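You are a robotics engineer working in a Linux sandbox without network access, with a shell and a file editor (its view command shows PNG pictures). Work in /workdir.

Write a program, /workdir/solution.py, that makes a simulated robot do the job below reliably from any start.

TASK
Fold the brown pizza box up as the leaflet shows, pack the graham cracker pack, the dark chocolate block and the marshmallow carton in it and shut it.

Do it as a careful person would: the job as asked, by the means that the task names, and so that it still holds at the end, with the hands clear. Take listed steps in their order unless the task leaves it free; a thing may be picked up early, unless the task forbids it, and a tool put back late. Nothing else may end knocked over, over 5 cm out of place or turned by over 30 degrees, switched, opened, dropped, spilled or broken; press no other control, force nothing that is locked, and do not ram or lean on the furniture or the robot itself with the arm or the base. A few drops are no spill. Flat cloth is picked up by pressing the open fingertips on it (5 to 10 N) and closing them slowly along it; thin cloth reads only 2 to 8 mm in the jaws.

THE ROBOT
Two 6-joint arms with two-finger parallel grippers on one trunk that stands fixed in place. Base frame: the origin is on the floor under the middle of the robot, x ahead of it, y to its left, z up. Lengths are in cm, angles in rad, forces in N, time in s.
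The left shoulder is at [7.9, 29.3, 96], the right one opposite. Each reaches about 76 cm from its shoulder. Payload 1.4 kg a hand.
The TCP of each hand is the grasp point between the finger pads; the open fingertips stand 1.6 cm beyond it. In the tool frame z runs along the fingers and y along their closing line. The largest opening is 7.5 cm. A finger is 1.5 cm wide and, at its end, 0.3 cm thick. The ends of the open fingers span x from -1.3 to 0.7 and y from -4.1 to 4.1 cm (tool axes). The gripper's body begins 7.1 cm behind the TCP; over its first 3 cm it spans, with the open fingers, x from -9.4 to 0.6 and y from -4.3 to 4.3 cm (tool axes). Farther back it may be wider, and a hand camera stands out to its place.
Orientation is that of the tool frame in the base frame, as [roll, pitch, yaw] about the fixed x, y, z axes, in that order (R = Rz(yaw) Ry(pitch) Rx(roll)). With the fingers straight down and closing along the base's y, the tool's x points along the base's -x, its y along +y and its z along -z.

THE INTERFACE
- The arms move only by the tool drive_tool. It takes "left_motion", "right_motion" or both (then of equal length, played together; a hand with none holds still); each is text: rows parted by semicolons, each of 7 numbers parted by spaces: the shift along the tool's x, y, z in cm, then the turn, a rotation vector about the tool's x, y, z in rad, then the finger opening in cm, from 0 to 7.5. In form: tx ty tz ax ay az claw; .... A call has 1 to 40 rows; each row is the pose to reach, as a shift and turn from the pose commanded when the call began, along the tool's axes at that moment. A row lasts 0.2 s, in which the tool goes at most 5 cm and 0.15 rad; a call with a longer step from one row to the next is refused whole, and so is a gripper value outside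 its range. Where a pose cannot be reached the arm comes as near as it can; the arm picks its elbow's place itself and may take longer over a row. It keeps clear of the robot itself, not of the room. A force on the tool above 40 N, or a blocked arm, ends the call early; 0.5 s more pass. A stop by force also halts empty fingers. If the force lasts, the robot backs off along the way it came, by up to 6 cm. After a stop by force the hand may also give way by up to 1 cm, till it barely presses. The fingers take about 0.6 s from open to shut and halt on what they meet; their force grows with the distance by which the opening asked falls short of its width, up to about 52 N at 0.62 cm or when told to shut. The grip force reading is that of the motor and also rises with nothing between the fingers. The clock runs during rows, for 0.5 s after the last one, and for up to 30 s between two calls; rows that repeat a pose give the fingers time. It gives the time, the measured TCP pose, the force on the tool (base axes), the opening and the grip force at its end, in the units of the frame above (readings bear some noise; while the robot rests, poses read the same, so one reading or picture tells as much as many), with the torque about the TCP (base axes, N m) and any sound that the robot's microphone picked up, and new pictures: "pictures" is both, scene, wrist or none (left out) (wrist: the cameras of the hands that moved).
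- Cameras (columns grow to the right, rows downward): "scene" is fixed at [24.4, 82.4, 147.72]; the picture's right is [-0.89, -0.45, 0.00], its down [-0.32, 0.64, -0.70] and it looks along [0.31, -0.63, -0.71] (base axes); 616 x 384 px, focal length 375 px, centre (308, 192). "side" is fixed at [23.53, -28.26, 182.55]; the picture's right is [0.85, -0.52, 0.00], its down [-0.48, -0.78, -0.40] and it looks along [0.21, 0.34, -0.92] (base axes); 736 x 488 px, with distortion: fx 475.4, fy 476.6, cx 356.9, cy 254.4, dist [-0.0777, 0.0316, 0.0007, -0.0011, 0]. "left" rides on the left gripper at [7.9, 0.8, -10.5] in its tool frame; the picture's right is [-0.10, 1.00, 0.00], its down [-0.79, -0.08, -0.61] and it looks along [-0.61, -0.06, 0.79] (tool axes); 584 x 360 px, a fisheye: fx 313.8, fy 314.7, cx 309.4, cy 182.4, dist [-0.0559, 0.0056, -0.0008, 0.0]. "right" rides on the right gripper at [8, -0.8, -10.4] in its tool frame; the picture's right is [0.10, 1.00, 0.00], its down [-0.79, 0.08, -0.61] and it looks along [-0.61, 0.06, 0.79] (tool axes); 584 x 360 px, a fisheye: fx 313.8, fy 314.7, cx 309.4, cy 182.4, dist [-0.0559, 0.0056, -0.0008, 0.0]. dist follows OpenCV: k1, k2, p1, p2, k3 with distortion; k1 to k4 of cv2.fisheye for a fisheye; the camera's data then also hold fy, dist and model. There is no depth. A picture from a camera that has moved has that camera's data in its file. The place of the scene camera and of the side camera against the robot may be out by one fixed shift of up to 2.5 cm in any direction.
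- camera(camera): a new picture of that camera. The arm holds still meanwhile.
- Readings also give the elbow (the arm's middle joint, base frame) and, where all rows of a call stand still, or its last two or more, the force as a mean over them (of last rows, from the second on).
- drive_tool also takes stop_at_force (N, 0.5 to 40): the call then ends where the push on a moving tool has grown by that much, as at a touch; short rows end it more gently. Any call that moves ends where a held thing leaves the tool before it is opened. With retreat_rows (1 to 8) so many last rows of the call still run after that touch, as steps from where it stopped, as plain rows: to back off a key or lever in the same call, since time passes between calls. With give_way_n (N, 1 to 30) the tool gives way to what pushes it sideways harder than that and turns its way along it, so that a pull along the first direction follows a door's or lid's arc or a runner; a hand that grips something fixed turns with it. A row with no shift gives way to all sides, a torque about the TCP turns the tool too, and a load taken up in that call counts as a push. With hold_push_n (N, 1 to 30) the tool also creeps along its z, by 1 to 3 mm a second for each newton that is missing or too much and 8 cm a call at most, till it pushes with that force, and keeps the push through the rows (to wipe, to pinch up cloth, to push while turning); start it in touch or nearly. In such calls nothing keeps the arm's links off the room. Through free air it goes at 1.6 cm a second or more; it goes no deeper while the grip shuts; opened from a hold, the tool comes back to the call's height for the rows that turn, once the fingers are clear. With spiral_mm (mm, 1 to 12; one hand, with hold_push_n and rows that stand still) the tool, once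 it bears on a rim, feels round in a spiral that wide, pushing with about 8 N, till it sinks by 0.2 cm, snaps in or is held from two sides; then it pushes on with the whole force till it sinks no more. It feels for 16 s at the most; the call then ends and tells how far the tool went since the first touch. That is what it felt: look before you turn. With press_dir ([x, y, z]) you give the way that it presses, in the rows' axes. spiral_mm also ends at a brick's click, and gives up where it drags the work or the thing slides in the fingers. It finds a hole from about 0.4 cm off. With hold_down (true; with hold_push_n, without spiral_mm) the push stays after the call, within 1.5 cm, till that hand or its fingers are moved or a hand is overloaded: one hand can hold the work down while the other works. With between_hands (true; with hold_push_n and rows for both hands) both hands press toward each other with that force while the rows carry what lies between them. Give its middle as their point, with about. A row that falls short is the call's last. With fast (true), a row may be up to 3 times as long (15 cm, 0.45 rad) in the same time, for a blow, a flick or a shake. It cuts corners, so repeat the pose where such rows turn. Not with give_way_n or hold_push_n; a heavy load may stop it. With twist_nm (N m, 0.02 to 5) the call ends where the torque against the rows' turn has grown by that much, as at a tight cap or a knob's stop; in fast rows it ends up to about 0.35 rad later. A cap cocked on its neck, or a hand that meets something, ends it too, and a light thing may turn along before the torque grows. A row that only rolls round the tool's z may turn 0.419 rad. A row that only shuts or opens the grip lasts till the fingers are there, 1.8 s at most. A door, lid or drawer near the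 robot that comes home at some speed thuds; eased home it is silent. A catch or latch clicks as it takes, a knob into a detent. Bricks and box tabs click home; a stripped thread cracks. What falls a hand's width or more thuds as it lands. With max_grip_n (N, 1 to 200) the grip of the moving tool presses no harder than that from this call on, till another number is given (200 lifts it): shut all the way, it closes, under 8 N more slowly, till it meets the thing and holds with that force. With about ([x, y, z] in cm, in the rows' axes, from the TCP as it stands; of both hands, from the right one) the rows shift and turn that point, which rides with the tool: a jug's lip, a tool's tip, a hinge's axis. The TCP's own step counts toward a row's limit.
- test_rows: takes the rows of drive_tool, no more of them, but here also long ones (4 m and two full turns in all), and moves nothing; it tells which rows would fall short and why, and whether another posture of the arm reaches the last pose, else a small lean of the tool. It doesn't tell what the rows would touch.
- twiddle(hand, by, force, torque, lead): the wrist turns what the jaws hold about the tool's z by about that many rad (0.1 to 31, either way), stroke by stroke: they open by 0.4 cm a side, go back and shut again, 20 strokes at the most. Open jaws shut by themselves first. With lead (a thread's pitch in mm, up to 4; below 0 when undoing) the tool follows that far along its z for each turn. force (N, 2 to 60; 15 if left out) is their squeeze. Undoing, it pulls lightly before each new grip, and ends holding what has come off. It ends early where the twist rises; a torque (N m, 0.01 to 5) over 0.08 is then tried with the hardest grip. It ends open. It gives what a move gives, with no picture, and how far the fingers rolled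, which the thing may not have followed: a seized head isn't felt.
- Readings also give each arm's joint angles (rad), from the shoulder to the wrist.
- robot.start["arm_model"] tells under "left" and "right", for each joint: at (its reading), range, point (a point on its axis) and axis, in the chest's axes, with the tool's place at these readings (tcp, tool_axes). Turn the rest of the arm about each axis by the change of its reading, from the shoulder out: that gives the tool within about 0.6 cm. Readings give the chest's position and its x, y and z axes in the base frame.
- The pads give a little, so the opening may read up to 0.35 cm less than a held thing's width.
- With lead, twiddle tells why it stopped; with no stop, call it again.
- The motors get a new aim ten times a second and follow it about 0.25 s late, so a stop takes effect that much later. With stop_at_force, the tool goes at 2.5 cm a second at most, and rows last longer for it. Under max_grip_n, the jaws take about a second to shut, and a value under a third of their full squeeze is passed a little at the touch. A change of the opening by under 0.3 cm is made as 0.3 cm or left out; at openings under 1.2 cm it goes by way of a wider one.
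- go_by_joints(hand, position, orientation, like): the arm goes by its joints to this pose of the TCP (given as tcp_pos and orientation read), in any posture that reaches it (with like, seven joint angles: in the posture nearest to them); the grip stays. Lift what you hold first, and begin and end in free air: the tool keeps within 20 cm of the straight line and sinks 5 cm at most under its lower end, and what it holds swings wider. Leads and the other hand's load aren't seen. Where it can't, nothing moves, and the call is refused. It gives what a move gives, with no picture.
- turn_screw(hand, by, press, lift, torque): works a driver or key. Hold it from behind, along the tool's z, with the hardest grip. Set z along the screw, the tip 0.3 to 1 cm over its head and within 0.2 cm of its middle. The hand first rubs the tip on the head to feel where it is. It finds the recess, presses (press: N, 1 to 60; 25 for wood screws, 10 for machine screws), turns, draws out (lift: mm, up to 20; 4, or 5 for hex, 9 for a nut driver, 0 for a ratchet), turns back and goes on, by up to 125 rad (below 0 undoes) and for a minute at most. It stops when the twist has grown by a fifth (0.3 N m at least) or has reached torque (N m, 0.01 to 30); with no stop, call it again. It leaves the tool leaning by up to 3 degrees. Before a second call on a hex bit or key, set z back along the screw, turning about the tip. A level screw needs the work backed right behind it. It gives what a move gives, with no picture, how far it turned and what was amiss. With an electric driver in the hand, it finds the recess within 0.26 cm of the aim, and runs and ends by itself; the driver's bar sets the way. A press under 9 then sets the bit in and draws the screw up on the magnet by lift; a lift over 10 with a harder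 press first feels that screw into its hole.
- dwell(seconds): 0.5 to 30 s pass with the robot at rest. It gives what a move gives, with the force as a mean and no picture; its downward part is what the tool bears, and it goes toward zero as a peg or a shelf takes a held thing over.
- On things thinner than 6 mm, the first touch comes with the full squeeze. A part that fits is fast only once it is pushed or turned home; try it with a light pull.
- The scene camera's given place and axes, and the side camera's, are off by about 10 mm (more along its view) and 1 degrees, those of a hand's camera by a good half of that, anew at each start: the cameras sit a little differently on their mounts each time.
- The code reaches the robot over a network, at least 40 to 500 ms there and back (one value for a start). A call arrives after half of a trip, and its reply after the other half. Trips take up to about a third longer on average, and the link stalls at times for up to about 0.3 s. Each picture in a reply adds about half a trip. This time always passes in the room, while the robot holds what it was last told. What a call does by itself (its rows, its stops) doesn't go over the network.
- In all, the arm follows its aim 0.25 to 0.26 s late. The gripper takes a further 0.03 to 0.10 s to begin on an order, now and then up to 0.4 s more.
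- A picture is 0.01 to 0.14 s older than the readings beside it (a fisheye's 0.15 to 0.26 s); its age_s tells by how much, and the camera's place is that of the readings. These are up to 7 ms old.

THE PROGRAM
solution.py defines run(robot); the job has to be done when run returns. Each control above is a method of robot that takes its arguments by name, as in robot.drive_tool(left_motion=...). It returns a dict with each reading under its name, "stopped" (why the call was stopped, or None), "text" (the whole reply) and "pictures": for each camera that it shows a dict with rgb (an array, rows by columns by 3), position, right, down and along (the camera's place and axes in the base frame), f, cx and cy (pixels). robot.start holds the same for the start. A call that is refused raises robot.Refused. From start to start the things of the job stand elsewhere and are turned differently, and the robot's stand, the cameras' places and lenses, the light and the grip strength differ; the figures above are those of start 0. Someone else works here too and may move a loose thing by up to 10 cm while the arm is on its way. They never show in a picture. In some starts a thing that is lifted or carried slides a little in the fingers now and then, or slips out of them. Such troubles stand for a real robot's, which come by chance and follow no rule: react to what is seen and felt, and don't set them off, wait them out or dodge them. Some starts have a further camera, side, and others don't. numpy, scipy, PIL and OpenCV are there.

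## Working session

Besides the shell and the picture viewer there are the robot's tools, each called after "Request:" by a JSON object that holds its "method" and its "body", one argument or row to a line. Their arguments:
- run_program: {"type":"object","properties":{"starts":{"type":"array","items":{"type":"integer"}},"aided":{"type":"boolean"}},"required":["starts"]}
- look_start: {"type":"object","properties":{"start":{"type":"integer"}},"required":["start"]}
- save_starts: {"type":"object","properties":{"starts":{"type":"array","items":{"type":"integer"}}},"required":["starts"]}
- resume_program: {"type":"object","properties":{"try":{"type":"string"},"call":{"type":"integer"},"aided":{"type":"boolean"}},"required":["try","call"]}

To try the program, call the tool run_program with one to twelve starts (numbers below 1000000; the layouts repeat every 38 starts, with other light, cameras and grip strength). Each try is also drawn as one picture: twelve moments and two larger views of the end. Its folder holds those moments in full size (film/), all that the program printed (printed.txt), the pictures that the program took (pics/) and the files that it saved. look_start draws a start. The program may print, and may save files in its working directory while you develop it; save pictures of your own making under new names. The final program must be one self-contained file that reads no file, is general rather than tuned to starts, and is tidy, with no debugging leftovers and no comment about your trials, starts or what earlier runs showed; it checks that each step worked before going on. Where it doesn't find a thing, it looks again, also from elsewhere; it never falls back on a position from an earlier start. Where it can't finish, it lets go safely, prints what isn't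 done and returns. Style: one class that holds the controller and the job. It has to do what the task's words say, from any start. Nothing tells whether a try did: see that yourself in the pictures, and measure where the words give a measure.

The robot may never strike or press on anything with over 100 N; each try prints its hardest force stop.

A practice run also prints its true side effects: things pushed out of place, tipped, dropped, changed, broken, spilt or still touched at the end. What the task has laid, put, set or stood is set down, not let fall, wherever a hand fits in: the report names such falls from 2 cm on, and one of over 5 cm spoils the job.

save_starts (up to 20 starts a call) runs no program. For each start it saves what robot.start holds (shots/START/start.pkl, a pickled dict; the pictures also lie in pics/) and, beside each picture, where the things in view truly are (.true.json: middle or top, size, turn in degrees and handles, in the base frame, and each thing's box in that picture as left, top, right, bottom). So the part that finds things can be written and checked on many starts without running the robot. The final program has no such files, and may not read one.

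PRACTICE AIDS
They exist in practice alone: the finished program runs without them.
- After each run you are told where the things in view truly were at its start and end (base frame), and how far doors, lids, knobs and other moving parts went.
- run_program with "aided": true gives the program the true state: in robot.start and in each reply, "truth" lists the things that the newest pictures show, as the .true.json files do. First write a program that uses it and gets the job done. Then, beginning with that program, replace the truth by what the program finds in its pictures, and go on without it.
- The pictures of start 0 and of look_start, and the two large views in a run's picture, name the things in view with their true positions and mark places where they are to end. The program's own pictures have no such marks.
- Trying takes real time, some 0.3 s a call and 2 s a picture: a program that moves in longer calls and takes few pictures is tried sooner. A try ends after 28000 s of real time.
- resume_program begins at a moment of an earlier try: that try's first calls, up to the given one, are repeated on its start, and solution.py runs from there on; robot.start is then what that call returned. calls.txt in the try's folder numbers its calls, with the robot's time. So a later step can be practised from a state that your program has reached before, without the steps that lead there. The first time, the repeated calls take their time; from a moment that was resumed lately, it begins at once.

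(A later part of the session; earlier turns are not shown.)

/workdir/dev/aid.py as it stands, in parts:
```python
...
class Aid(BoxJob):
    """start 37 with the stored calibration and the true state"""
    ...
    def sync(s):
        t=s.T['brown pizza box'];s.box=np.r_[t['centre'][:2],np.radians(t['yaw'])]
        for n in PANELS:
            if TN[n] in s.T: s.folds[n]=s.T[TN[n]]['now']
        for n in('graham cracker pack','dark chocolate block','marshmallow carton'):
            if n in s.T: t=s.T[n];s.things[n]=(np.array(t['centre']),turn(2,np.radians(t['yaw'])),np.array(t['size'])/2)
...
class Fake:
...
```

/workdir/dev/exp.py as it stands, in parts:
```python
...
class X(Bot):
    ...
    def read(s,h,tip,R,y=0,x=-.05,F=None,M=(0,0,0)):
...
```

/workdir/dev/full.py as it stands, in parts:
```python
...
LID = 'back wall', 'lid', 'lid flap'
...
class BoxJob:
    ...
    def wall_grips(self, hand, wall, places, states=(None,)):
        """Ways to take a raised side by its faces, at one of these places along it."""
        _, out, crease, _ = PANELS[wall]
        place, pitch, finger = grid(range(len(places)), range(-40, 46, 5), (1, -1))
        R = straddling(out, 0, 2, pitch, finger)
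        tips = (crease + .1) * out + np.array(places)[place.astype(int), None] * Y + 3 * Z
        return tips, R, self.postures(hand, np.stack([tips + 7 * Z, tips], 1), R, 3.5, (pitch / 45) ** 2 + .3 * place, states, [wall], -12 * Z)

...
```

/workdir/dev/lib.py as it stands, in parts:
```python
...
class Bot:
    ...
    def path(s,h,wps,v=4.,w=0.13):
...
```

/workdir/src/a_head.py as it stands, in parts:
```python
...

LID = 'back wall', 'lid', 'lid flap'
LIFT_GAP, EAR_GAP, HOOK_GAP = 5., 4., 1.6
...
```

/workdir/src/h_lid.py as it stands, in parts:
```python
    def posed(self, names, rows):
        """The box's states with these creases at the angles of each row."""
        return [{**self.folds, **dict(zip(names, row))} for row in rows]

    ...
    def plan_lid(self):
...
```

```bash
cd /workdir; cat src/e_fold.py src/f_ears.py
```

```text
    # ------------------------------------------------------------ folding

    def hover(self, hand, tip, R, gap, at=TIP):
        self.travel(hand, self.joints_for(hand, np.array(tip, float), R, at), gap)

    def holds(self, hand, spots, states):
        """Ways to press a flat panel down at one of these spots."""
        spot, lean, toward, camera = grid(range(len(spots)), (12, 25, 35, 45, 52), range(0, 360, 20), range(0, 360, 30))
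        spots = np.array(spots, float)[spot.astype(int)]
        tips = np.c_[spots[:, :2], np.full(len(spots), CARD)]
        R = leaning(lean, toward, camera)
        path = np.stack([tips + 8 * Z, tips + 4 * Z, tips], 1)
        return tips, R, self.postures(hand, path, R, 0, spots[:, 2] + (lean / 45) ** 2, states, force=np.outer([0, 0, -27], Z))

    def hold_down(self, hand, tip, R, force=20):
        tip = tip + lowest(R) * Z
        self.park(OTHER[hand])
        self.hover(hand, tip + 8 * Z, R, 0)
        self.move(hand, [tip + Z, tip - .4 * Z], R, 0, speed=2)
        tip[:2] = self.tip(hand)[0][:2]
        self.move(hand, [tip] * 2, R, 0, np.outer([.2, 1], -force * Z), speed=1.5)
        self.busy.add(hand)

    def withdraw(self, hand, height=9):
        """Lifts a hand off the work, slantwise if the other arm is in the way."""
        (tip, R), other = self.tip(hand), OTHER[hand]
        ways = np.c_[(*grid((0, -3, 3, -6, 6), (0, -3, 3, -6, 6)), np.full(25, max(height - tip[2], 2)))]
        q = self.joints_for(hand, tip + Z + np.multiply.outer([.3, .6, 1], ways - Z), R)
        balls = self.balls(hand, q, self.gap[hand])
        free = np.minimum(self.apart(balls, self.balls(other, self.joints(other), self.gap[other])), self.room(balls) + 1)
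        way = ways[(np.minimum(np.minimum(free, 20 * slack(q)), 2).min(0) - .05 * length(ways)).argmax()]
        self.move(hand, [tip + .8 * Z, tip + way], R, self.gap[hand])
        self.busy.discard(hand)

    def plan_start(self, name, places):
        """Chooses the hand and posture for squeezing a flat flap off the table; gives the cost and the choice."""
        out = PANELS[name][1]
        span, most = SQUEEZES[name]
        place, skew, pitch, finger = grid(places, range(-20, 21, 10), range(-15, 36, 5), (1, -1))
        R = np.stack([straddling(out, skew, roll, pitch, finger) for roll in (2.5, 2.5, 2 - most)], 1)
        pivot = hinge_of(name, place) + (width_of(name) - span) * out + CARD / 2 * Z
        path = np.stack([pivot + 7 * Z, pivot, pivot], 1)
        cost = poor_catch(R[:, 0], out) + (pitch / 20) ** 2 + (skew / 12) ** 2 + ((place - places[0]) / 8) ** 2
        options = []
        for hand in HANDS:
            numbers, costs, _ = self.postures(hand, path, R, span + .8, cost, force=np.outer([0, -28, -28], Z), at=pad(span, -finger)[:, None], best=2)
            options += [(cost, hand, pivot[i], skew[i], pitch[i], finger[i]) for i, cost in zip(numbers[:1], costs)]
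        return min(options, key=lambda option: option[0], default=(np.inf,))

    def start_flap(self, name, places):
        """One finger presses beside the crease, the other squeezes the flap's edge, and the hand rolls it up."""
        cost, hand, pivot, skew, pitch, finger = self.plan_start(name, places)
        print(name, 'start %.1f' % cost, hand, pivot, skew, pitch, finger)
        out = PANELS[name][1]
        span, most = SQUEEZES[name]
        wide = span + .8
        R = straddling(out, skew, 2.4, pitch, finger)
        inner = pad(wide, -finger)
        pivot = pivot + lowest(R, wide, -finger) * Z
        self.park(OTHER[hand])
        self.hover(hand, pivot + 7 * Z, R, wide, inner)
        self.move(hand, [pivot + Z, pivot - .3 * Z], R, wide, at=inner, speed=2)
        pivot[:2] = self.tip(hand, inner)[0][:2]
        rep = lambda tag, gap: self.rep(hand, tag + ' %.1f' % np.degrees(np.arcsin(-finger * self.tip(hand)[1][2, 1])), pad(gap, -finger))
        rep('land', wide)
        self.press(hand, pivot, [R] * 2, wide, wide, finger, np.outer([-5, -25], Z), [-1, -5])
        self.press(hand, pivot, [R] * 4, 0, span, finger, -27 * Z, -5, max_grip_n=13)
        gap = self.readings[hand + '_finger_gap'] + .2
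        rep('shut', gap)
        pivot[:2] = self.tip(hand, pad(gap, -finger))[0][:2]
        rolls = np.array([0, 0, 0, 0, .07, .2, .45, .75, 1, .85, .7]) * most
        axes = rotation(np.outer(np.radians(rolls), np.cross(out, Z))) @ R
        self.press(hand, pivot, axes[:9], 0, gap, finger, (-28 * Z - np.outer(np.minimum(rolls / 4, 5), out))[:9], [-4, -3, -2, -1, 0, 1.5, 2.5, 3, 3, 2, .5][:9])
        rep('top', gap)
        self.press(hand, pivot, axes[9:], 0, gap, finger, (-28 * Z - np.outer(np.minimum(rolls / 4, 5), out))[9:], [2, .5])
        self.press(hand, pivot, axes[[-1] * 3], wide, wide, finger, np.outer([-25, -20, 0], Z), 0, max_grip_n=200)
        self.move(hand, [pivot + Z, pivot + 7 * Z], axes[-1], wide, at=inner)
        self.rep(hand, 'left')

    def press(self, hand, pivot, R, order, gap, finger, force, lift, **options):
        """Presses with one fingertip, at the pivot, while the other, the outer one, lifts."""
        inner, outer = pad(gap, -finger), pad(gap, finger)
        q = self.joints_for(hand, pivot, np.array(R), inner)
        lifting = self.yielding(hand, q, np.outer(lift, Z), outer)
        lead = self.yielding(hand, q, force, inner)
        self.drive(hand, np.clip(q + lead * self.bearable(hand, q, lead + lifting)[:, None] + lifting, LOW, HIGH), order, .8, **options)

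    @staticmethod
    def gripping(name, angles, place, pitch, finger):
        """Fingertip places and axes (second axis) of hands (first axis) that pinch a flap of the flat blank at these angles."""
        out, radius = PANELS[name][1], width_of(name) - 2.2
        swings = rotation(np.outer(np.radians(angles) - np.pi / 2, np.cross(out, Z)))
        hinge = hinge_of(name, place)
        return hinge[..., None, :] + radius * swings[..., 2], swings @ straddling(out, 0, 0, pitch, finger)[..., None, :, :]

    def bendings(self, hand, name, places, fingers=(1, -1)):
        """Ways to bend a flap over in the fingers: costs, and place, pitch, finger and the angle reached."""
        place, pitch, finger = grid(places, range(-45, 46, 5), fingers)
        ways = []
        for top, penalty in ((141, 0), (130, 2.5), (115, 5)):
            tips, R = self.gripping(name, [80, 105, top], place, pitch, finger)
            numbers, costs, _ = self.postures(hand, tips, R, CARD, (pitch / 45) ** 2 + ((place - places[0]) / 8) ** 2, touching=PANELS, best=2)
            ways += [(cost + penalty, place[i], pitch[i], finger[i], top) for i, cost in zip(numbers[:1], costs)]
        return min(ways, default=(np.inf,))

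    def plan_flap(self, name, place, spots):
        """Chooses the hands and postures for raising a flap that has been started; gives the cost and the choice."""
        out, width, hinge = PANELS[name][1], width_of(name), hinge_of(name, place)
        tips = hinge + np.array([(width + 1.2, 8), (width + 1.2, 0), (.8 * width, 2.3), (.6, width - 2.2)]) @ [out, Z]
        forces = np.outer([0, -5, -6, -6], out)
        skew, roll, pitch = grid(range(-20, 21, 10), (-5, 3, 12, 20), range(-20, 46, 5))
        options = []
        for hand in HANDS:
            places, axes, holding = self.holds(OTHER[hand], spots, [{**self.folds, name: 80}])
            for finger in (1, -1):
                bend = self.bendings(hand, name, [place], [finger])
                if bend[0] > 30:
                    continue
                R = straddling(out, skew, roll, pitch, finger)
                cost = bend[0] + poor_catch(R, out) + (pitch / 30) ** 2 + (skew / 20) ** 2 + ((roll - 14) / 12) ** 2
                path = np.stack([R, R, R, np.broadcast_to(straddling(out, 0, 10, bend[2], finger), R.shape)], 1)
                total, i, j = self.best_pair(self.postures(hand, tips, path, LIFT_GAP, cost, touching=[name], force=forces, at=pad(LIFT_GAP, finger)), holding)
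                if i is not None:
                    options.append((total, hand, R[i], bend[1:], places[j], axes[j], (skew[i], roll[i], pitch[i])))
        return min(options, key=lambda option: option[0], default=(np.inf,))

    def raise_flap(self, name, place, spots):
        """Lifts a started flap by its edge while the other hand holds its parent down, pinches it and bends it over."""
        cost, hand, R, bend, spot, axes, info = self.plan_flap(name, place, spots)
        print(name, 'cost %.1f' % cost, hand, np.array(bend), np.array(info), spot, -axes[:, 2], axes[:, 0])
        out, width, hinge = PANELS[name][1], width_of(name), hinge_of(name, place)
        finger, first = bend[2], self.folds[name]
        (grip,), (gripping,) = self.gripping(name, [80], *bend[:3])
        at = pad(LIFT_GAP, finger)
        angles = np.r_[first, np.arange(first + 9, 66, 12), 74]
        frames = rotation(np.outer(np.radians(angles), np.cross(out, Z))) @ np.array([out, np.cross(Z, out), Z]).T
        turned = R @ rotation(np.outer(np.interp(angles, [30, 74], [0, 1]), rotvec(R.T @ gripping)))
        bites = np.interp(angles, [first, first + 55], [min(1.7, width * np.sin(np.radians(first)) + .2), 1.7])
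        tips = [just_touching(name, {**self.folds, name: angle}, hinge + width * frame[:, 0] + (lowest(A, LIFT_GAP, finger) * (1 - angle / 90) - bite) * Z,
                              A, LIFT_GAP, out, finger) for angle, frame, A, bite in zip(angles, frames, turned, bites)]
        self.hold_down(OTHER[hand], spot, axes, 27)
        self.hover(hand, tips[0] + 1.2 * out + 8 * Z, R, LIFT_GAP, at)
        self.move(hand, tips[0] + 1.2 * out + Z, R, LIFT_GAP, at=at)
        self.move(hand, [tips[0] + 1.2 * out, tips[0], tips[0]], R, LIFT_GAP, [0 * Z, -1 * out, Z - 4 * out], at, .8)
        self.rep(hand, 'edge', at)
        forces = apply(frames, np.c_[np.interp(angles, [25, 80], [-4.5, -1]), 0 * angles, np.interp(angles, [10, 50], [3, 4.5])])
        force = self.shove(hand, tips[1:], turned[1:], LIFT_GAP, at, forces[1:], frames[1:], [(3 * (angle > 40), 2, 3.5) for angle in angles[1:]])
        gaps = np.array([3.4, 1.8, .4, .4])
        self.move(hand, [tips[-1], grip, grip, grip], gripping, gaps * (gaps > 1), np.outer([1, .8, .4, 0], force), pad(gaps, finger), 1, max_grip_n=45)
        self.rep(hand, 'pinched')
        self.withdraw(OTHER[hand])
        self.park(OTHER[hand])
        self.bend(hand, name, *bend)

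    def bend(self, hand, name, place, pitch, finger, top):
        """Bends a pinched flap far over, holds it there for the crease to set, and eases it back."""
        angles = np.r_[np.linspace(88, top, 6), np.linspace(top, 86, 6)[1:]]
        tips, R = self.gripping(name, angles, place, pitch, finger)
        self.move(hand, tips[:6], R[:6], 0, speed=1.2)
        self.call('dwell', seconds=20)
        self.rep(hand, 'held')
        self.move(hand, tips[6:], R[6:], 0, speed=.8)
        self.leave_wall(hand, tips[-1], R[-1])
        self.rep(hand, 'done')

    @staticmethod
    def swings(name, angles):
        """For a flap at these angles: the way to its free edge, along its crease and out of its inner face, as columns."""
        out = PANELS[name][1]
        return rotation(np.outer(np.radians(angles), np.cross(out, Z))) @ np.array([out, np.cross(Z, out), Z]).T

    def plan_crease(self, name, spots):
        out = PANELS[name][1]
        frames = self.swings(name, [85, 85, 125, 165])
        place, tilt, pitch, finger = grid((0, -3, 3), (8, 16, 24), range(-30, 41, 5), (1, -1))
        R = straddling(out, 0, -tilt, pitch, finger)
        hinges = hinge_of(name, place)
        tips = hinges[:, None] + (width_of(name) - 1.3) * frames[..., 0] + np.outer([6, 0, 0, 0], Z)
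        cost = (pitch / 35) ** 2 + ((tilt - 18) / 12) ** 2 + (place / 5) ** 2
        options = []
        for hand in HANDS:
            places, axes, holding = self.holds(OTHER[hand], spots, [self.folds, {**self.folds, name: 165}])
            total, i, j = self.best_pair(self.postures(hand, tips, R, HOOK_GAP, cost, touching=[name], force=frames[..., 2] * np.c_[[0, 0, 6, 9]], at=pad(HOOK_GAP, finger)[:, None]), holding)
            if i is not None:
                options.append((total, hand, hinges[i], R[i], finger[i], places[j], axes[j], (tilt[i], pitch[i])))
        return min(options, key=lambda option: option[0], default=(np.inf,))

    def crease(self, name, spots, peak, seconds):
        """Presses a raised flap nearly flat with the outer fingertip, the inner one hooked over its edge, so that it stays upright."""
        cost, hand, hinge, R, finger, spot, axes, info = self.plan_crease(name, spots)
        print(name, 'crease %.1f' % cost, hand, hinge, finger, np.array(info), spot, -axes[:, 2], axes[:, 0])
        first, at = self.folds[name], pad(HOOK_GAP, finger)
        angles = np.r_[first - 8, np.linspace(first + 12, peak, 6)]
        frames = self.swings(name, angles)
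        tips = np.array([just_touching(name, {**self.folds, name: angle}, hinge + (width_of(name) - 1.2) * frame[:, 0], R, HOOK_GAP, -frame[:, 2], finger)
                         for angle, frame in zip(angles, frames)])
        forces = frames[..., 2] * (.5 / (width_of(name) - 1.3) * np.clip(angles - first, 0, .45 * angles))[:, None]
        self.hold_down(OTHER[hand], spot, axes, 27)
        self.hover(hand, tips[0] + 6 * Z, R, 3.5, at=pad(3.5, finger))
        self.move(hand, [tips[0]] * 2, R, [3.5, HOOK_GAP], at=pad(np.array([3.5, HOOK_GAP]), finger), speed=2)
        self.shove(hand, tips[1:], R, HOOK_GAP, at, forces[1:], frames[1:], [(2, 2, 3)] * 6)
        self.call('dwell', seconds=seconds)
        self.rep(hand, 'held', at)
        self.move(hand, tips[-2:0:-1], R, HOOK_GAP, forces[-2:0:-1] * np.c_[[.7, .6, .4, .2, 0]], at, .7)
        self.move(hand, [tips[1], tips[1] + 6 * Z], R, 3, at=pad(3, finger))
        self.withdraw(OTHER[hand])
        self.rep(hand, 'done')

    def wall_grips(self, hand, wall, places, states=(None,)):
        """Ways to take a raised side by its faces, at one of these places along it."""
        _, out, crease, _ = PANELS[wall]
        place, pitch, finger = grid(range(len(places)), range(-40, 46, 5), (1, -1))
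        R = straddling(out, 0, 2, pitch, finger)
        tips = (crease + .1) * out + np.array(places)[place.astype(int), None] * Y + 3 * Z
        return tips, R, self.postures(hand, np.stack([tips + 7 * Z, tips], 1), R, 3.5, (pitch / 45) ** 2 + .3 * place, states, [wall], -12 * Z)

    def take_wall(self, hand, wall, tip, R, press):
        out = PANELS[wall][1]
        self.park(OTHER[hand])
        self.hover(hand, tip + .4 * out + 7 * Z, R, 4.5)
        self.move(hand, tip + .4 * out, R, 4.5)
        self.move(hand, [tip] * 4, R, 0, max_grip_n=40)
        self.rep(hand, 'gripped')
        self.busy.add(hand)
        if press:
            self.move(hand, self.tip(hand)[0], R, 0, -press * Z)

    def leave_wall(self, hand, tip, R):
        self.move(hand, [tip, tip, tip], R, [.8, 2, 4.5], speed=.4, max_grip_n=200)
        self.move(hand, tip + 7 * Z, R, 4.5)
        self.busy.discard(hand)

    def shift_box(self, wall, goal):
        """Takes a raised wall by its faces and slides the box to another place."""
        _, out, crease, _ = PANELS[wall]
        along = np.cross(Z, out)
        start, (origin, Rb) = self.box.copy(), self.box_frame()
        spin = turn(2, goal[2] - start[2])
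        shift = np.r_[goal[:2] - start[:2], 0] @ Rb
        place, tilt, flip = grid((-4, 0, 4), range(-40, 41, 10), (90, -90))
        bearing = np.degrees(np.arctan2(out[1], out[0]))
        R = leaning(tilt, bearing + 90, bearing + flip)
        tips = crease * out + place[:, None] * along + 3 * Z
        path = np.stack([tips + 7 * Z, tips, tips @ spin.T + shift, tips @ spin.T + shift + 7 * Z], 1)
        axes = np.stack([R, R, spin @ R, spin @ R], 1)
        options = []
        for hand in HANDS:
            numbers, costs, _ = self.postures(hand, path, axes, 3, (tilt / 40) ** 2 + (place / 8) ** 2, [dict.fromkeys(PANELS, 0.)])
            options += [(cost, hand, i) for i, cost in zip(numbers[:1], costs)]
        cost, hand, i = min(options)
        print('shift', cost, hand, tilt[i], flip[i], place[i])
        self.park(OTHER[hand])
        self.hover(hand, path[i, 0] + .6 * out, R[i], 4.5)
        self.move(hand, [tips[i] + .6 * out], R[i], 4.5)
        self.move(hand, [tips[i]] * 4, R[i], 0, max_grip_n=20)
        self.rep(hand, 'gripped')
        share = np.linspace(0, 1, 5)
        spins = turn(2, share * (goal[2] - start[2]))
        self.move(hand, apply(spins, tips[i]) + share[:, None] * shift + .2 * Z, spins @ R[i], 0, speed=1.5)
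        self.rep(hand, 'moved')
        self.box = np.array(goal, float)
        self.move(hand, [tips[i], tips[i] + .6 * out, path[i, 0] + .6 * out], R[i], [2, 4.5, 4.5], max_grip_n=200)
        self.rep(hand, 'left')

    def ear_path(self, name, R, finger):
        """Places and pushes for the outer fingertip to sweep an ear round, low down, and back onto its wall."""
        side, ahead, crease, _ = PANELS[name]
        out = PANELS[side][1]
        tips, pushes = [], []
        for angle in (min(self.folds[name], 0), 20, 50, 75, 100, 125, 148, 166):
            folds = {**self.folds, side: 88, name: angle}
            Rp, tp = panel_frames(folds)[name]
            tip = Rp @ (10.3 * out + (crease + np.interp(angle, [20, 90, 160], [5.1, 4.3, 4])) * ahead) + tp
            tip[2] = 1.4 + lowest(R, EAR_GAP, finger)
            push = unit(Rp[:, 2] * [1, 1, 0])
            tips.append(just_touching(name, folds, tip, R, EAR_GAP, -push, finger))
            pushes.append(1.1 * push)
        return np.array(tips), np.array(pushes)

    def plan_ear(self, name):
        side, ahead, crease, _ = PANELS[name]
        out = PANELS[side][1]
        skew, roll, pitch, finger = grid((-20, -10, 0, 10, 20), (0, 5, 10), range(-20, 41, 5), (1, -1))
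        R = straddling(out, skew, roll, pitch, finger)
        middles = np.array([(9.5, 14, 9), (9.5, 14, 1.5), (7, 14, 1.5), (2.3, 10, 1.5), (5.5, 5, 1.5), (2.3, 10, 9)]) @ [out, ahead, Z]
        cost = (pitch / 35) ** 2 + (skew / 12) ** 2 + ((roll - 5) / 10) ** 2 + (np.maximum(overhang(R, -ahead), 0) / .12) ** 2
        options = []
        for hand in HANDS:
            places, axes, holding = self.wall_grips(OTHER[hand], side, -ahead[1] * np.array([5, 3.5]))
            total, i, j = self.best_pair(self.postures(hand, middles, R, EAR_GAP, cost, touching=[name, side]), holding)
            if i is not None:
                options.append((total, hand, R[i], finger[i], places[j], axes[j], (skew[i], roll[i], pitch[i])))
        return min(options, key=lambda option: option[0], default=(np.inf,))

    def fold_ear(self, name):
        """Sweeps an ear round with one finger, while the other hand holds the base."""
        cost, hand, R, finger, spot, axes, info = self.plan_ear(name)
        print(name, 'cost %.1f' % cost, hand, finger, np.array(info), spot, -axes[:, 2], axes[:, 0])
        side = PANELS[name][0]
        out = PANELS[side][1]
        tips, pushes = self.ear_path(name, R, finger)
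        at = pad(EAR_GAP, finger)
        entry = tips[0] + 1.3 * out
        self.take_wall(OTHER[hand], side, spot, axes, 10)
        self.hover(hand, entry + 8 * Z, R, EAR_GAP, at)
        self.move(hand, entry, R, EAR_GAP, at=at)
        self.move(hand, tips, R, EAR_GAP, pushes, at, 1)
        self.rep(hand, str(tips[-1].round(1)), at)
        self.move(hand, tips[:2:-1], R, EAR_GAP, pushes[:2:-1] * np.c_[[.7, .5, .2, 0, 0]], at, .7)
        self.move(hand, tips[3] + 8 * Z, R, EAR_GAP, at=at)
        self.leave_wall(OTHER[hand], spot, axes)
        self.rep(hand, 'done')
```

```bash
cd /workdir; cat src/g_front.py src/h_lid.py dev/aid.py dev/build.sh dev/last.sh dev/t28.py
```

```text
    def plan_front(self):
        skew, pitch, finger = grid((-10, 0, 10), range(-15, 31, 5), (1, -1))
        R = np.stack([straddling(-Y, skew, roll, pitch, finger) for roll in (25, 25, 35, 38, 42, 0, 0)], 1)
        tips = np.array([(-22.5, 8), (-22.5, .6), (-15, 8), (-6.5, 8.5), (-7.3, 4), (-8.8, 2.4), (-8.8, 9)]) @ [Y, Z]
        cost = (pitch / 12) ** 2 + (skew / 6) ** 2 + poor_catch(R[:, 0], -Y)
        spots = [(0, 3, 0), (-3, 3, .1), (3, 3, .1), (0, 5, .5)]
        options = []
        for hand in HANDS:
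            places, axes, holding = self.holds(OTHER[hand], spots, [self.folds])
            total, i, j = self.best_pair(self.postures(hand, tips, R, 3, cost, touching=PANELS), holding)
            if i is not None:
                options.append((total, hand, skew[i], pitch[i], finger[i], places[j], axes[j]))
        return min(options, key=lambda option: option[0], default=(np.inf,))

    def roll_front(self):
        """Wedges under the inner wall, rolls it with the front wall over the ears and pinches the two together."""
        cost, hand, skew, pitch, finger, spot, axes = self.plan_front()
        print('front cost %.1f' % cost, hand, skew, pitch, finger, spot, -axes[:, 2], axes[:, 0])

        def way(angle):
            return -np.cos(np.radians(angle)) * Y + np.sin(np.radians(angle)) * Z

        def leaned(roll):
            return straddling(-Y, skew, roll, pitch, finger)

        R, at = leaned(25), pad(LIFT_GAP, finger)
        self.hold_down(OTHER[hand], spot, axes, 28)
        start = -22 * Y + lowest(R, LIFT_GAP, finger) * Z
        self.hover(hand, start + 8 * Z, R, LIFT_GAP, at)
        edge = start + 1.7 * Y
        self.move(hand, [start + Z, start - .3 * Z, edge - .2 * Z, edge], R, LIFT_GAP, [0 * Z, 0 * Z, 1 * Y, 4 * Y], at, 1.2)
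        self.rep(hand, 'edge', at)
        tips, frames, forces, rolls = [], [], [], []
        for wall, bend, radius, roll, force in ((3, 13, 5.2, 32, (-4, 1.5)), (8, 22, 4.8, 40, (-3, 2)), (15, 32, 4.3, 40, (-2.5, 2)), (25, 36, 4, 40, (-2, 2)),
                                                (40, 34, 4, 38, (-1.5, 2)), (55, 30, 4, 38, (-1, 2)), (72, 30, 4, 38, (-1, 2.5)), (86, 36, 4, 38, (-1.5, 3))):
            tips.append(-9.15 * Y + .15 * Z + 5.7 * way(wall) + radius * way(wall + bend) - .15 * way(wall + bend + 90))
            frames.append(np.array([way(wall + bend), X, way(wall + bend + 90)]).T)
            forces.append(frames[-1] @ [force[0], 0, force[1]])
            rolls.append(leaned(roll))
        self.shove(hand, tips, np.array(rolls), LIFT_GAP, at, forces, frames, [(2.5 * (k > 0), 1, 3) for k in range(len(tips))])
        self.move(hand, [tips[-2], tips[-3], tips[-3] + 4 * (Z - Y), tips[-3] + 9 * Z - 6 * Y], rolls[-1], LIFT_GAP, at=at, speed=1.5)
        self.rep(hand, 'done')
        self.withdraw(OTHER[hand])

    def lock_front(self):
        """Rolls the raised inner wall over the ears with the inner fingertip and pinches it against the front wall."""
        cost, hand, skew, pitch, finger, spot, axes = self.plan_front()
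        print('front cost %.1f' % cost, hand, skew, pitch, finger, spot, -axes[:, 2], axes[:, 0])
        names = 'front wall', 'wall top', 'inner wall'
        first = [self.folds[name] for name in names]
        # the three creases, the fingertip's distance from the last one, the hand's roll, the push along and across the inner wall
        stages = np.array([(first[0] - 15, *first[1:], 4, 35, 0, 0), (*first, 4, 35, 0, 0), (75, 25, 34, 4, 35, -.5, 1.5), (87, 30, 37, 4, 35, -1.5, 3),
                           (88, 36, 43, 4, 35, -1.5, 4), (88, 42, 50, 3.8, 35, -1, 5), (88, 50, 60, 3.6, 35, 0, 6), (88, 60, 70, 3.4, 32, 0, 7),
                           (89, 72, 80, 3.3, 20, 0, 7), (90, 82, 86, 3.4, 8, 0, 7), (90, 90, 90, 3.6, 0, 0, 7)], float)
        tips, frames, gaps, R = [], [], [], straddling(-Y, skew, stages[:, 4], pitch, finger)
        for stage, A in zip(stages, R):
            folds = {**self.folds, **dict(zip(names, stage))}
            Rp, tp = panel_frames(folds)['inner wall']
            tip = just_touching('inner wall', folds, tp - (15.34 + stage[3]) * Rp[:, 1], A, 5, -Rp[:, 2], -finger)
            tips.append(tip)
            frames.append(Rp @ np.array([-Y, X, Z]).T)
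            gaps.append(min(7, abs(tip[1] + 9.3) / np.cos(np.radians(stage[4]))) if stage[0] > 80 else 7)
        tips, frames, gaps = np.array(tips), np.array(frames), np.array(gaps)
        forces = apply(frames, stages[:, [5, 5, 6]] * [1, 0, 1])
        self.hold_down(OTHER[hand], spot, axes, 28)
        at = pad(7, -finger)
        self.hover(hand, tips[0] + 3 * Z - 3 * Y, R[0], 7, at)
        self.move(hand, tips[:2], R[:2], 7, at=at, speed=1.5)
        self.shove(hand, tips[2:6], R[2:6], 7, at, forces[2:6], frames[2:6], [(2, 1, 3)] * 4)
        for k in range(6, 8):
            self.move(hand, [tips[k]] * 2, R[k], gaps[k], forces[k][2] * Z - 3 * Z, pad(gaps[k], -finger), .8)
            self.rep(hand, '%s %.1f' % (tips[k].round(1), gaps[k]), pad(gaps[k], -finger))
        outer = np.array([0, -9.35, 1.])
        for roll, gap, lift in ((12, 3.2, -5), (-5, 3, -4), (-5, 0, 0), (0, 0, 0)):
            self.move(hand, [outer] * 3, straddling(-Y, skew, roll, pitch, finger), gap, lift * Z, pad(max(gap, 1.2), finger), .8)
            self.rep(hand, '%d %.1f' % (roll, gap))
        locked = self.seat_tabs(hand, R[-1])
        self.move(hand, [(0, -8.8, 1), (0, -8.8, 1), (0, -8.8, 10)], R[-1], 4, speed=1.5, max_grip_n=200)
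        self.withdraw(OTHER[hand])
        self.rep(hand, 'done')
        return locked

    def seat_tabs(self, hand, R):
        """Rubs the lightly pinched front wall up and down, which draws the tabs into their slots; tells if they clicked."""
        middle, self.heard = np.array([0, -8.8, 0]), ''
        for grip in (5, 6, 4, 7):
            self.move(hand, [middle + .8 * Z] * 4, R, 0, max_grip_n=grip)
            self.move(hand, [middle + 2 * Z] * 2, R, 0, 6 * Z, speed=.5)
            self.move(hand, middle + np.outer([1.7, 1.7, 1.2, 1.2, .6, .6], Z), R, 0, np.outer([4, 4, 7, 7, 9, 9], -Z), speed=.25)
            self.rep(hand, 'rubbed')
            if 'click' in self.heard:
                return True
        return False

    def posed(self, names, rows):
        """The box's states with these creases at the angles of each row."""
        return [{**self.folds, **dict(zip(names, row))} for row in rows]

    def steady(self, hand, states):
        """Ways to hold the box by a side, near the front, while the lid goes through these states."""
        ways = []
        for wall in ('near side', 'far side'):
            tips, R, (numbers, costs, balls) = self.wall_grips(hand, wall, [-3, 0], states)
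            ways += [(costs, [(wall, tips[i], R[i]) for i in numbers], balls)]
        costs, grips, balls = zip(*ways)
        return sum(grips, []), np.concatenate(costs), np.concatenate(balls)

    def plan_lid(self):
        states = self.posed(LID, [(18, 12, 36), (55, 22, 12), (100, 33, -15)])
        place, skew, pitch, finger = grid((0, -3, 3), (-10, 0, 10), range(-15, 31, 5), (1, -1))
        low = np.stack([straddling(Y, skew, 25, pitch, finger)] * 2, 1)
        tips, R = pinching('lid flap', states, np.c_[place, 34 + 0 * place, 0 * place], 90 + finger * pitch, finger)
        tips = np.concatenate([place[:, None, None] * X + [(0, 37.5, 8), (0, 37, .6)], tips], 1)
        cost = (pitch / 20) ** 2 + (skew / 8) ** 2 + (place / 5) ** 2 + poor_catch(low[:, 0], Y)
        options = []
        for hand in HANDS:
            total, i, grip = self.best_pair(self.postures(hand, tips, np.concatenate([low, R], 1), 3, cost, touching=LID), self.steady(OTHER[hand], states))
            if i is not None:
                options.append((total, hand, place[i], skew[i], pitch[i], finger[i], grip))
        return min(options, key=lambda option: option[0], default=(np.inf,))

    def raise_lid(self):
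        """Wedges under the lid's flap, lifts and pinches it, and stands the back wall up by it."""
        cost, hand, place, skew, pitch, finger, grip = self.plan_lid()
        print('lid cost %.1f' % cost, hand, place, skew, pitch, finger, grip[:2])
        R, at = straddling(Y, skew, 25, pitch, finger), pad(LIFT_GAP, finger)
        self.take_wall(OTHER[hand], *grip, 10)
        start = place * X + 38 * Y + lowest(R, LIFT_GAP, finger) * Z
        self.hover(hand, start + 8 * Z, R, LIFT_GAP, at)
        edge = start - 1.7 * Y
        self.move(hand, [start + Z, start - .3 * Z, edge - .2 * Z, edge], R, LIFT_GAP, [0 * Z, 0 * Z, -1 * Y, -3 * Y], at, 1.2)
        self.rep(hand, 'edge', at)
        # the three creases, the fingertip's distance from the last one, the hand's roll, the push along and across the flap
        stages = np.array([(1, 1, 16, 4.3, 32, -3, 1.5), (3, 2, 26, 3.8, 38, -2, 1.5), (7, 5, 33, 3, 38, -1, 1), (12, 9, 36, 2.4, 35, 0, 1), (18, 12, 36, 2, 28, 0, 1)])
        Rp, tp = map(np.array, zip(*(panel_frames(folds)['lid flap'] for folds in self.posed(LID, stages))))
        tips = apply(Rp, np.c_[place + 0 * stages[:, 3], 32 + stages[:, 3], 0 * stages[:, 3] - CARD / 2]) + tp
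        frames = Rp @ np.array([Y, X, Z]).T
        self.shove(hand, tips, straddling(Y, skew, stages[:, 4], pitch, finger), LIFT_GAP, at, apply(frames, stages[:, [5, 5, 6]] * [1, 0, 1]), frames, [(1, 1, 2)] * len(tips))
        states = self.posed(LID, np.linspace((18, 12, 36), (100, 33, -15), 10))
        tips, R = pinching('lid flap', states, (place, 34, 0), 90 + finger * pitch, finger)
        gaps = np.array([3.4, 1.8, .4, .4])
        self.move(hand, tips[[0] * 4], R[0], gaps * (gaps > 1), at=pad(gaps, finger), speed=1, max_grip_n=45)
        self.rep(hand, 'pinched')
        self.move(hand, tips, R, 0, speed=2)
        self.rep(hand, 'up')
        self.call('dwell', seconds=15)
        tips, R = pinching('lid flap', self.posed(LID, np.linspace((95, 33, -10), (45, 17, 0), 5)), (place, 34, 0), 90 + finger * pitch, finger)
        self.move(hand, tips, R, 0, speed=1.5)
        self.let_go(hand, tips[-1], R[-1])
        self.leave_wall(OTHER[hand], *grip[1:])
        self.rep(hand, 'done')

    def let_go(self, hand, tip, R, gap=4.5):
        """Opens a pinch slowly and draws the fingers back."""
        self.move(hand, [tip] * 3, R, [.8, 2, gap], speed=.4, max_grip_n=200)
        self.move(hand, tip - 6 * R[:, 2], R, gap)

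    def plan_twist(self, name, point, bearings, firsts, last, leans):
        """Chooses how to pinch a flap of the raised lid and bend it over, while the lid takes one of these leans."""
        bearing, finger = grid(bearings, (1, -1))
        rest, names, ways, options = [self.folds[crease] for crease in LID[:2]], (*LID[:2], name), {hand: [] for hand in HANDS}, []
        for first in self.folds[name] + np.array(firsts):
            for lean in leans:
                states = self.posed(names, [(*rest, self.folds[name])] * 2 + list(np.linspace((*rest, first), (*lean, last), 5)))
                tips, R = pinching(name, states, np.tile(point, (len(bearing), 1)), bearing, finger)
                R[:, :2] = R[:, 2:3]
                tips[:, 0] -= 6 * R[:, 0, :, 2]
                cost = ((bearing - bearings[0]) / 40) ** 2 + ((sum(lean) - sum(rest)) / 60) ** 2 + ((first - self.folds[name]) / 35) ** 2
                for hand in HANDS:
                    found = self.postures(hand, tips, R, np.array([6, 6, 1, 1, 1, 1, 1]), cost, states, LID + (name,), best=2, stepwise=True, yielding=LID[2:])
                    ways[hand] += [(cost, (bearing[i], finger[i], states[2:]), balls) for i, cost, balls in zip(*found)]
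        for hand in HANDS:
            if ways[hand]:
                costs, choices, balls = zip(*sorted(ways[hand], key=lambda way: way[0])[:8])
                total, choice, grip = self.best_pair((choices, np.array(costs), np.array(balls)), self.steady(OTHER[hand], choices[0][2][::4]))
                options.append((total, hand, choice, grip))
        return min(options, key=lambda option: option[0], default=(np.inf,))

    def twisting(self, name):
        """Where a flap of the lid is pinched, from which bearings, how far it may be turned beforehand and is turned, and the lid's leans."""
        out = PANELS[name][1]
        if name == 'lid flap':
            return (0, 34, 0), 90 + np.array([0, 10, -10, 20, -20, 30, -30, 40, -40]), (0,), 118, [(5, 5), (15, 5), (25, 5), (35, 0), (45, -10)]
        return ((PANELS[name][2] + 3.5) * out + 28 * Y, 90 - out[0] * np.array([10, -10, 0, 20, 30, 40]), (0, 15, 30), 156,
                [(20, 5), (35, 5), (50, 5), (65, 10), (80, 15)])

    def twist(self, name, seconds):
        """Pinches a wing or the flap of the raised lid, bends it over, and holds it there for the crease to set."""
        point, *rest = self.twisting(name)
        cost, hand, (bearing, finger, states), grip = self.plan_twist(name, point, *rest)
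        print(name, 'twist %.1f' % cost, hand, bearing, finger, [np.round([s[n] for n in (*LID[:2], name)]) for s in states[::4]], grip[:2])
        names = (*LID[:2], name)
        first, last = (np.array([state[crease] for crease in names]) for state in states[::4])
        tips, R = pinching(name, [self.folds] + self.posed(names, np.linspace(first, last, 12)), point, bearing, finger)
        self.take_wall(OTHER[hand], *grip, 10)
        self.hover(hand, tips[0] - 6 * R[1, :, 2], R[1], 6.5)
        self.move(hand, tips[0], R[1], 6.5)
        self.rep(hand, 'around')
        self.move(hand, tips[[0, 0, 1, 1]], R[1], 0, max_grip_n=200)
        self.rep(hand, 'pinched')
        self.move(hand, tips[1:], R[1:], 0, speed=1.5)
        self.rep(hand, 'over')
        self.call('dwell', seconds=seconds)
        self.rep(hand, 'held')
        tips, R = pinching(name, self.posed(names, np.linspace(last, (*first[:2], .6 * last[2]), 6)), point, bearing, finger)
        self.move(hand, tips, R, 0, speed=1.2)
        self.let_go(hand, tips[-1], R[-1], 3)
        self.leave_wall(OTHER[hand], *grip[1:])
        self.rep(hand, 'done')
import sys,pickle,re
from full import *
import full
np.set_printoptions(precision=2,suppress=True,linewidth=200)
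from cam import project as project0
TN={n:'brown pizza box '+n.replace('near','left').replace('far','right').replace('wing','lid wing') for n in PANELS}
AB={n:''.join(w[0] for w in n.split()) for n in PANELS};AB['far wing']='fW';AB['near wing']='nW'
class Aid(BoxJob):
    """start 37 with the stored calibration and the true state"""
    def __init__(s,robot,n0=0,run=None):
        s.nc=n0;sys.stdout=open('log.txt','w',buffering=1)
        s.talk=0;s.T={};s.n=0;s.fr=[]
        if 'left_tcp_pos' not in robot.start or 'right_tcp_pos' not in robot.start: robot.start.update(robot.dwell(seconds=.5));s.nc+=1
        BoxJob.__init__(s,robot)
        x=pickle.load(open('/workdir/dev/x37.pkl','rb'))
        for h in HANDS: s.calibration[h]=np.r_[x[h][:6],x[h][12:18],x[h][6:12]]
        s.saved={}
        if run:
            s.saved={k:v for k,v in pickle.load(open('/workdir/runs/%s/states.pkl'%run,'rb')).items() if k<=n0};s.__dict__.update(pickle.loads(s.saved[max(s.saved)]))
        else: s.call('camera',camera='side');s.call('dwell',seconds=.5);s.sync()
        print('start |',s.state())
        s.things['leaflet']=(np.array([75,3,87.]),np.eye(3),np.array([10,22,13.]))
    def call(s,control,**a):
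        r=BoxJob.call(s,control,**a);s.nc+=1
        for ln in r['text'].split('\n'):
            if not re.match(r'(time_s|(left|right)_(tcp|ori|wrist|moment|finger|gripper|joint|elbow)|chest|(left|right) joints allow|truth|taken|(left|right)_mean)',ln) and ln.strip(): print('   >>',ln[:300])
        for t in (r.get('truth') or []): s.T[t['name']]=t
        return r
    def save(s):
        s.saved[s.nc]=pickle.dumps({k:getattr(s,k) for k in('aim','gap','folds','box','things','T')});pickle.dump(s.saved,open('states.pkl','wb'))
    def sync(s):
        t=s.T['brown pizza box'];s.box=np.r_[t['centre'][:2],np.radians(t['yaw'])]
        for n in PANELS:
            if TN[n] in s.T: s.folds[n]=s.T[TN[n]]['now']
        for n in('graham cracker pack','dark chocolate block','marshmallow carton'):
            if n in s.T: t=s.T[n];s.things[n]=(np.array(t['centre']),turn(2,np.radians(t['yaw'])),np.array(t['size'])/2)
    def state(s):
        t=s.T['brown pizza box']
        return '%.1f %.1f y%.0f t%.0f '%(*t['centre'][:2],t['yaw'],t['tilt'])+' '.join(f"{AB[n]}={s.T[TN[n]]['now']:.0f}" for n in PANELS if TN[n] in s.T and abs(s.T[TN[n]]['now'])>.5)
    def rep(s,h,tag='',at=TIP):
        print('#%d'%s.nc,h[0],tag,'at',s.tip(h,at)[0].round(1),'F',*np.round(s.readings[h+'_wrist_force']).astype(int),'g%.1f'%s.readings[h+'_finger_gap'],'|',s.state())
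    def drive(s,h,q,*a,**k):
        try: BoxJob.drive(s,h,q,*a,**k);s.save()
        except Trouble: s.rep(h,'STOP');print('q left',q[-1]-s.joints(h));raise
    def shot(s,c='side',r=110,at=(0,0,4)):
        cam=s.call('camera',camera=c)['pictures'][c];s.n+=1
        if c in HANDS: cv2.imwrite('o%02d.png'%s.n,cam['rgb'][...,::-1]);return
        o,Rb=s.box_frame();u,v=project0(cam,o+Rb@np.array(at,float)).astype(int);im=np.pad(cam['rgb'],((200,200),(200,200),(0,0)))
        w=int(r*584/360);cv2.imwrite('o%02d.png'%s.n,cv2.resize(im[v+200-r:v+200+r,u+200-w:u+200+w],(584,360),interpolation=cv2.INTER_CUBIC)[...,::-1])

class Fake:
    def __init__(s): s.start=pickle.load(open('/workdir/shots/37/start.pkl','rb'))
def look(s): s.call('camera',camera='side');s.call('dwell',seconds=.5);s.sync();print('look |',s.state())
Aid.look=look
cd /workdir; cat src/[a-z]_*.py > dev/full.py
d=$(ls -d /workdir/runs/* | tail -1); python3 - $d/log.txt ${1:-170} <<'P'
import sys,re
prev={}
for ln in open(sys.argv[1]):
    ln=ln.rstrip()
    if '|' in ln:
        a,b=ln.rsplit('|',1);w=b.split();cur={'box':' '.join(w[:4]),**dict(x.split('=') for x in w[4:])}
        ch=[(v if k=='box' else k+'='+v) for k,v in cur.items() if prev.get(k)!=v]+[k+'=0' for k in prev if k not in cur];prev=cur
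        ln=a+'| '+' '.join(ch)
    print(re.sub(r'\[ +','[',re.sub(r' +',' ',ln))[:int(sys.argv[2])])
P
tail -4 $d/printed.txt | cut -c1-200
import sys;sys.path.insert(0,'/workdir/dev')
from aid import *
import os,time;os.chdir('/tmp')
so=sys.stdout;b=Aid(Fake(),197,'054_start37');sys.stdout=so;b.sync()
b.folds.update({'near back ear':88,'far back ear':88})
for n in list(b.things):
    if n!='leaflet': del b.things[n]
for rest in ((31,4,6),(42,17,3),(45,25,3)):
 b.folds.update(dict(zip(LID,rest)));print(rest)
 for x in (40,45,50):
  for y in (-3,5,13):
    out=[];t=time.time()
    for yaw in (.25,.45,.65):
      b.box=np.array([x,y,yaw],float)
      out.append(' '.join('%4.1f'%min(99,b.plan_twist(n,*b.twisting(n))[0]) for n in('near wing','far wing','lid flap')))
    print(x,y,' | '.join(out))
```

```bash
cd /workdir; python3 - <<'P'
import re
s=open('src/h_lid.py').read()
s=s.replace("""    def plan_lid(self):
        states = self.posed(LID, [(18, 12, 36), (55, 22, 12), (100, 33, -15)])""","""    def plan_lid(self):
        states = self.posed(LID, np.linspace((18, 12, 36), self.LID_OVER, 3))""")
s=s.replace("np.linspace((18, 12, 36), (100, 33, -15), 10)","np.linspace((18, 12, 36), self.LID_OVER, 10)")
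s=s.replace("np.linspace((95, 33, -10), (45, 17, 0), 5)","np.linspace(self.LID_OVER, (45, 15, 0), 5)")
s=s.replace("self.wall_grips(hand, wall, [-3, 0], states)","self.wall_grips(hand, wall, [-3, 0, -5], states)")
open('src/h_lid.py','w').write(s)
P
bash dev/build.sh
cat > dev/t30.py <<'P'
import sys;sys.path.insert(0,'/workdir/dev')
from aid import *
import os,time;os.chdir('/tmp')
so=sys.stdout;b=Aid(Fake(),241,'064_start37');sys.stdout=so;b.sync()
for n in list(b.things):
    if n!='leaflet': del b.things[n]
for box in ((38,10,0),(44,8,0),(46,6,.6)):
  b.box=np.array(box,float)
  for end in ((95,15,-15),(95,25,-25),(95,25,-40),(95,35,-40),(95,35,-60),(95,45,-70)):
    b.LID_OVER=end;r=b.plan_lid();print(box,end,'%.1f'%r[0],r[1:6],r[6][:2] if len(r)>1 else '')
P
python3 dev/t30.py 2>&1 | sed 's/np.float64//g'
```

```text
(38, 10, 0) (95, 15, -15) 1.7 ('left', (0.0), (0.0), (15.0), (1.0)) ('far side', array([ 8.75, -3.  ,  3.  ]))
(38, 10, 0) (95, 25, -25) 4.3 ('left', (-3.0), (0.0), (15.0), (1.0)) ('far side', array([ 8.75, -5.  ,  3.  ]))
(38, 10, 0) (95, 25, -40) 2.7 ('left', (-3.0), (0.0), (10.0), (1.0)) ('far side', array([ 8.75, -3.  ,  3.  ]))
(38, 10, 0) (95, 35, -40) 5.8 ('left', (-3.0), (0.0), (15.0), (1.0)) ('far side', array([ 8.75, -5.  ,  3.  ]))
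(38, 10, 0) (95, 35, -60) 4.6 ('left', (-3.0), (0.0), (10.0), (1.0)) ('far side', array([ 8.75, -5.  ,  3.  ]))
(38, 10, 0) (95, 45, -70) 27.8 ('left', (3.0), (0.0), (10.0), (1.0)) ('near side', array([-8.75, -5.  ,  3.  ]))
(44, 8, 0) (95, 15, -15) 2.2 ('left', (0.0), (0.0), (20.0), (1.0)) ('far side', array([ 8.75, -3.  ,  3.  ]))
(44, 8, 0) (95, 25, -25) 4.6 ('left', (-3.0), (0.0), (20.0), (1.0)) ('far side', array([ 8.75, -5.  ,  3.  ]))
(44, 8, 0) (95, 25, -40) 2.7 ('left', (-3.0), (0.0), (10.0), (1.0)) ('far side', array([ 8.75, -3.  ,  3.  ]))
(44, 8, 0) (95, 35, -40) 5.9 ('left', (-3.0), (0.0), (15.0), (1.0)) ('far side', array([ 8.75, -5.  ,  3.  ]))
(44, 8, 0) (95, 35, -60) 4.6 ('left', (-3.0), (0.0), (10.0), (1.0)) ('far side', array([ 8.75, -5.  ,  3.  ]))
(44, 8, 0) (95, 45, -70) 28.2 ('left', (-3.0), (0.0), (15.0), (1.0)) ('far side', array([ 8.75, -5.  ,  3.  ]))
(46, 6, 0.6) (95, 15, -15) inf () 
(46, 6, 0.6) (95, 25, -25) inf () 
(46, 6, 0.6) (95, 25, -40) 40.9 ('left', (3.0), (0.0), (20.0), (1.0)) ('near side', array([-8.75, -3.  ,  3.  ]))
(46, 6, 0.6) (95, 35, -40) inf () 
(46, 6, 0.6) (95, 35, -60) 41.3 ('left', (3.0), (0.0), (0.0), (1.0)) ('near side', array([-8.75, -5.  ,  3.  ]))
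(46, 6, 0.6) (95, 45, -70) 64.3 ('left', (3.0), (0.0), (0.0), (1.0)) ('near side', array([-8.75, -5.  ,  3.  ]))
```

```bash
cd /workdir; sed -i 's/self\.LID_OVER/LID_OVER/g' src/h_lid.py; sed -i "s/^LID = 'back wall', 'lid', 'lid flap'/LID = 'back wall', 'lid', 'lid flap'\nLID_OVER = 97, 23, -30/" src/a_head.py; bash dev/build.sh; cat solution.py
```

```text
import sys
sys.path.insert(0,'/workdir/dev')
from aid import *
def run(robot):
    b=Aid(robot,241,'064_start37');b.look();b.raise_lid()
    b.look();b.shift_box('near side',np.array([46,6,.62]))
    for n in('near wing','far wing','lid flap'):
        b.look();b.twist(n,20 if 'wing' in n else 5)
    b.park('left');b.park('right');b.shot()
```

Request:
{"method": "resume_program", "body": {
  "try": "064_start37",
  "call": 241,
  "aided": true
}}

```text
start 37: the program crashed; ended at 704 s after 19 calls; force stops 0; side effects: snack box flap is still touched; snack box right side is still touched; snack box roll is still touched; picture: runs/066_start37/film.png
truly, at the start (base frame, cm): brown pizza box middle [46.6, 2.2, 74.1], turned 2.0 degrees; graham cracker pack middle [22.1, -27.0, 75.1], turned -92.0 degrees; brown pizza box inside top [46.6, 2.4, 74.3], turned 2.0 degrees; dark chocolate block middle [40.6, -22.0, 74.8], turned -162.0 degrees; marshmallow carton middle [40.9, -37.2, 75.3], turned -142.0 degrees; brown pizza box left side middle [35.2, 1.8, 74.1], turned to -0.0 degrees (shut 90.0, open 0.0); brown pizza box left front ear middle [35.6, -9.9, 74.1], turned to -0.0 degrees (shut 90.0, open 0.0); brown pizza box left back ear middle [34.9, 13.6, 74.1], turned to 0.0 degrees (shut 90.0, open 0.0); brown pizza box front wall middle [47.0, -9.7, 74.1], turned to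 -0.0 degrees (shut 90.0, open 0.0); brown pizza box wall top middle [47.1, -12.8, 74.1], turned to -0.0 degrees (shut 90.0, open 0.0); brown pizza box inner wall middle [47.2, -15.9, 74.1], turned to -0.0 degrees (shut 90.0, open 0.0); brown pizza box back wall middle [46.3, 14.1, 74.1], turned to -0.0 degrees (shut 90.0, open 0.0); brown pizza box left lid wing middle [35.6, 25.5, 74.1], turned to 0.0 degrees (shut 90.0, open 0.0); brown pizza box right side middle [58.1, 2.5, 74.1], turned to -0.0 degrees (shut 90.0, open 0.0); brown pizza box right front ear middle [58.4, -9.2, 74.1], turned to -0.0 degrees (shut 90.0, open 0.0); brown pizza box lid middle [46.0, 25.5, 74.1], turned to 0.0 degrees (shut 90.0, open 0.0)
truly, at the end (base frame, cm): brown pizza box middle [38.4, 9.2, 74.2], turned -3.0 degrees; graham cracker pack middle [22.1, -27.0, 75.1], turned -92.0 degrees; brown pizza box inside top [38.4, 9.4, 74.4], turned -3.0 degrees; dark chocolate block middle [40.6, -22.1, 74.8], turned -164.0 degrees; marshmallow carton middle [40.9, -37.2, 75.3], turned -142.0 degrees; brown pizza box lid flap middle [39.9, 33.7, 94.0], turned to 1.2 degrees (shut 90.0, open 0.0); brown pizza box right side middle [47.1, 8.7, 76.9], turned to 88.8 degrees (shut 90.0, open 0.0); brown pizza box inner wall middle [37.9, 0.8, 77.1], turned to 98.4 degrees (shut 90.0, open 0.0); brown pizza box wall top middle [37.9, 0.4, 79.8], turned to 80.7 degrees (shut 90.0, open 0.0); brown pizza box front wall middle [37.9, 0.0, 77.0], turned to 89.5 degrees (shut 90.0, open 0.0); brown pizza box lid middle [39.5, 27.4, 85.1], turned to 10.0 degrees (shut 90.0, open 0.0); brown pizza box left lid wing middle [29.1, 28.1, 85.5], turned to 0.5 degrees (shut 90.0, open 0.0); brown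 pizza box right back ear middle [44.6, 17.9, 77.0], turned to 86.4 degrees (shut 90.0, open 0.0); brown pizza box right lid wing middle [49.8, 27.0, 85.3], turned to 0.4 degrees (shut 90.0, open 0.0); brown pizza box left side middle [29.7, 9.7, 77.1], turned to 89.1 degrees (shut 90.0, open 0.0); brown pizza box back wall middle [39.0, 20.3, 76.2], turned to 44.2 degrees (shut 90.0, open 0.0)
truly, parts that move: brown pizza box left side turns from 90 (shut) to 0 (open) degrees: -0 at the start, -0 to 89.1 on the way, 89.1 at the end; brown pizza box left front ear turns from 90 (shut) to 0 (open) degrees: -0 at the start, -0 to -0 on the way, -0 at the end; brown pizza box left back ear turns from 90 (shut) to 0 (open) degrees: 0 at the start, 0 to 87 on the way, 87 at the end; brown pizza box front wall turns from 90 (shut) to 0 (open) degrees: -0 at the start, -0 to 89.6 on the way, 89.5 at the end; brown pizza box wall top turns from 90 (shut) to 0 (open) degrees: -0 at the start, -0 to 80.7 on the way, 80.7 at the end; brown pizza box inner wall turns from 90 (shut) to 0 (open) degrees: -0 at the start, -0 to 98.4 on the way, 98.4 at the end; brown pizza box back wall turns from 90 (shut) to 0 (open) degrees: -0 at the start, -0.1 to 90.5 on the way, 44.2 at the end; brown pizza box left lid wing turns from 90 (shut) to 0 (open) degrees: 0 at the start, 0 to 0.5 on the way, 0.5 at the end
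Traceback (most recent call last):
  File "solution.py", line 5, in run
    b=Aid(robot,241,'064_start37');b.look();b.raise_lid()
                                            ~~~~~~~~~~~^^
  File "/workdir/dev/full.py", line 999, in raise_lid
    self.let_go(hand, tips[-1], R[-1])
    ~~~~~~~~~~~^^^^^^^^^^^^^^^^^^^^^^^
  File "/workdir/dev/full.py", line 1006, in let_go
    self.move(hand, tip - 6 * R[:, 2], R, gap)
    ~~~~~~~~~^^^^^^^^^^^^^^^^^^^^^^^^^^^^^^^^^
  File "/workdir/dev/full.py", line 504, in move
    raise Trouble(f'the {hand} arm cannot reach')
full.Trouble: the left arm cannot reach
```

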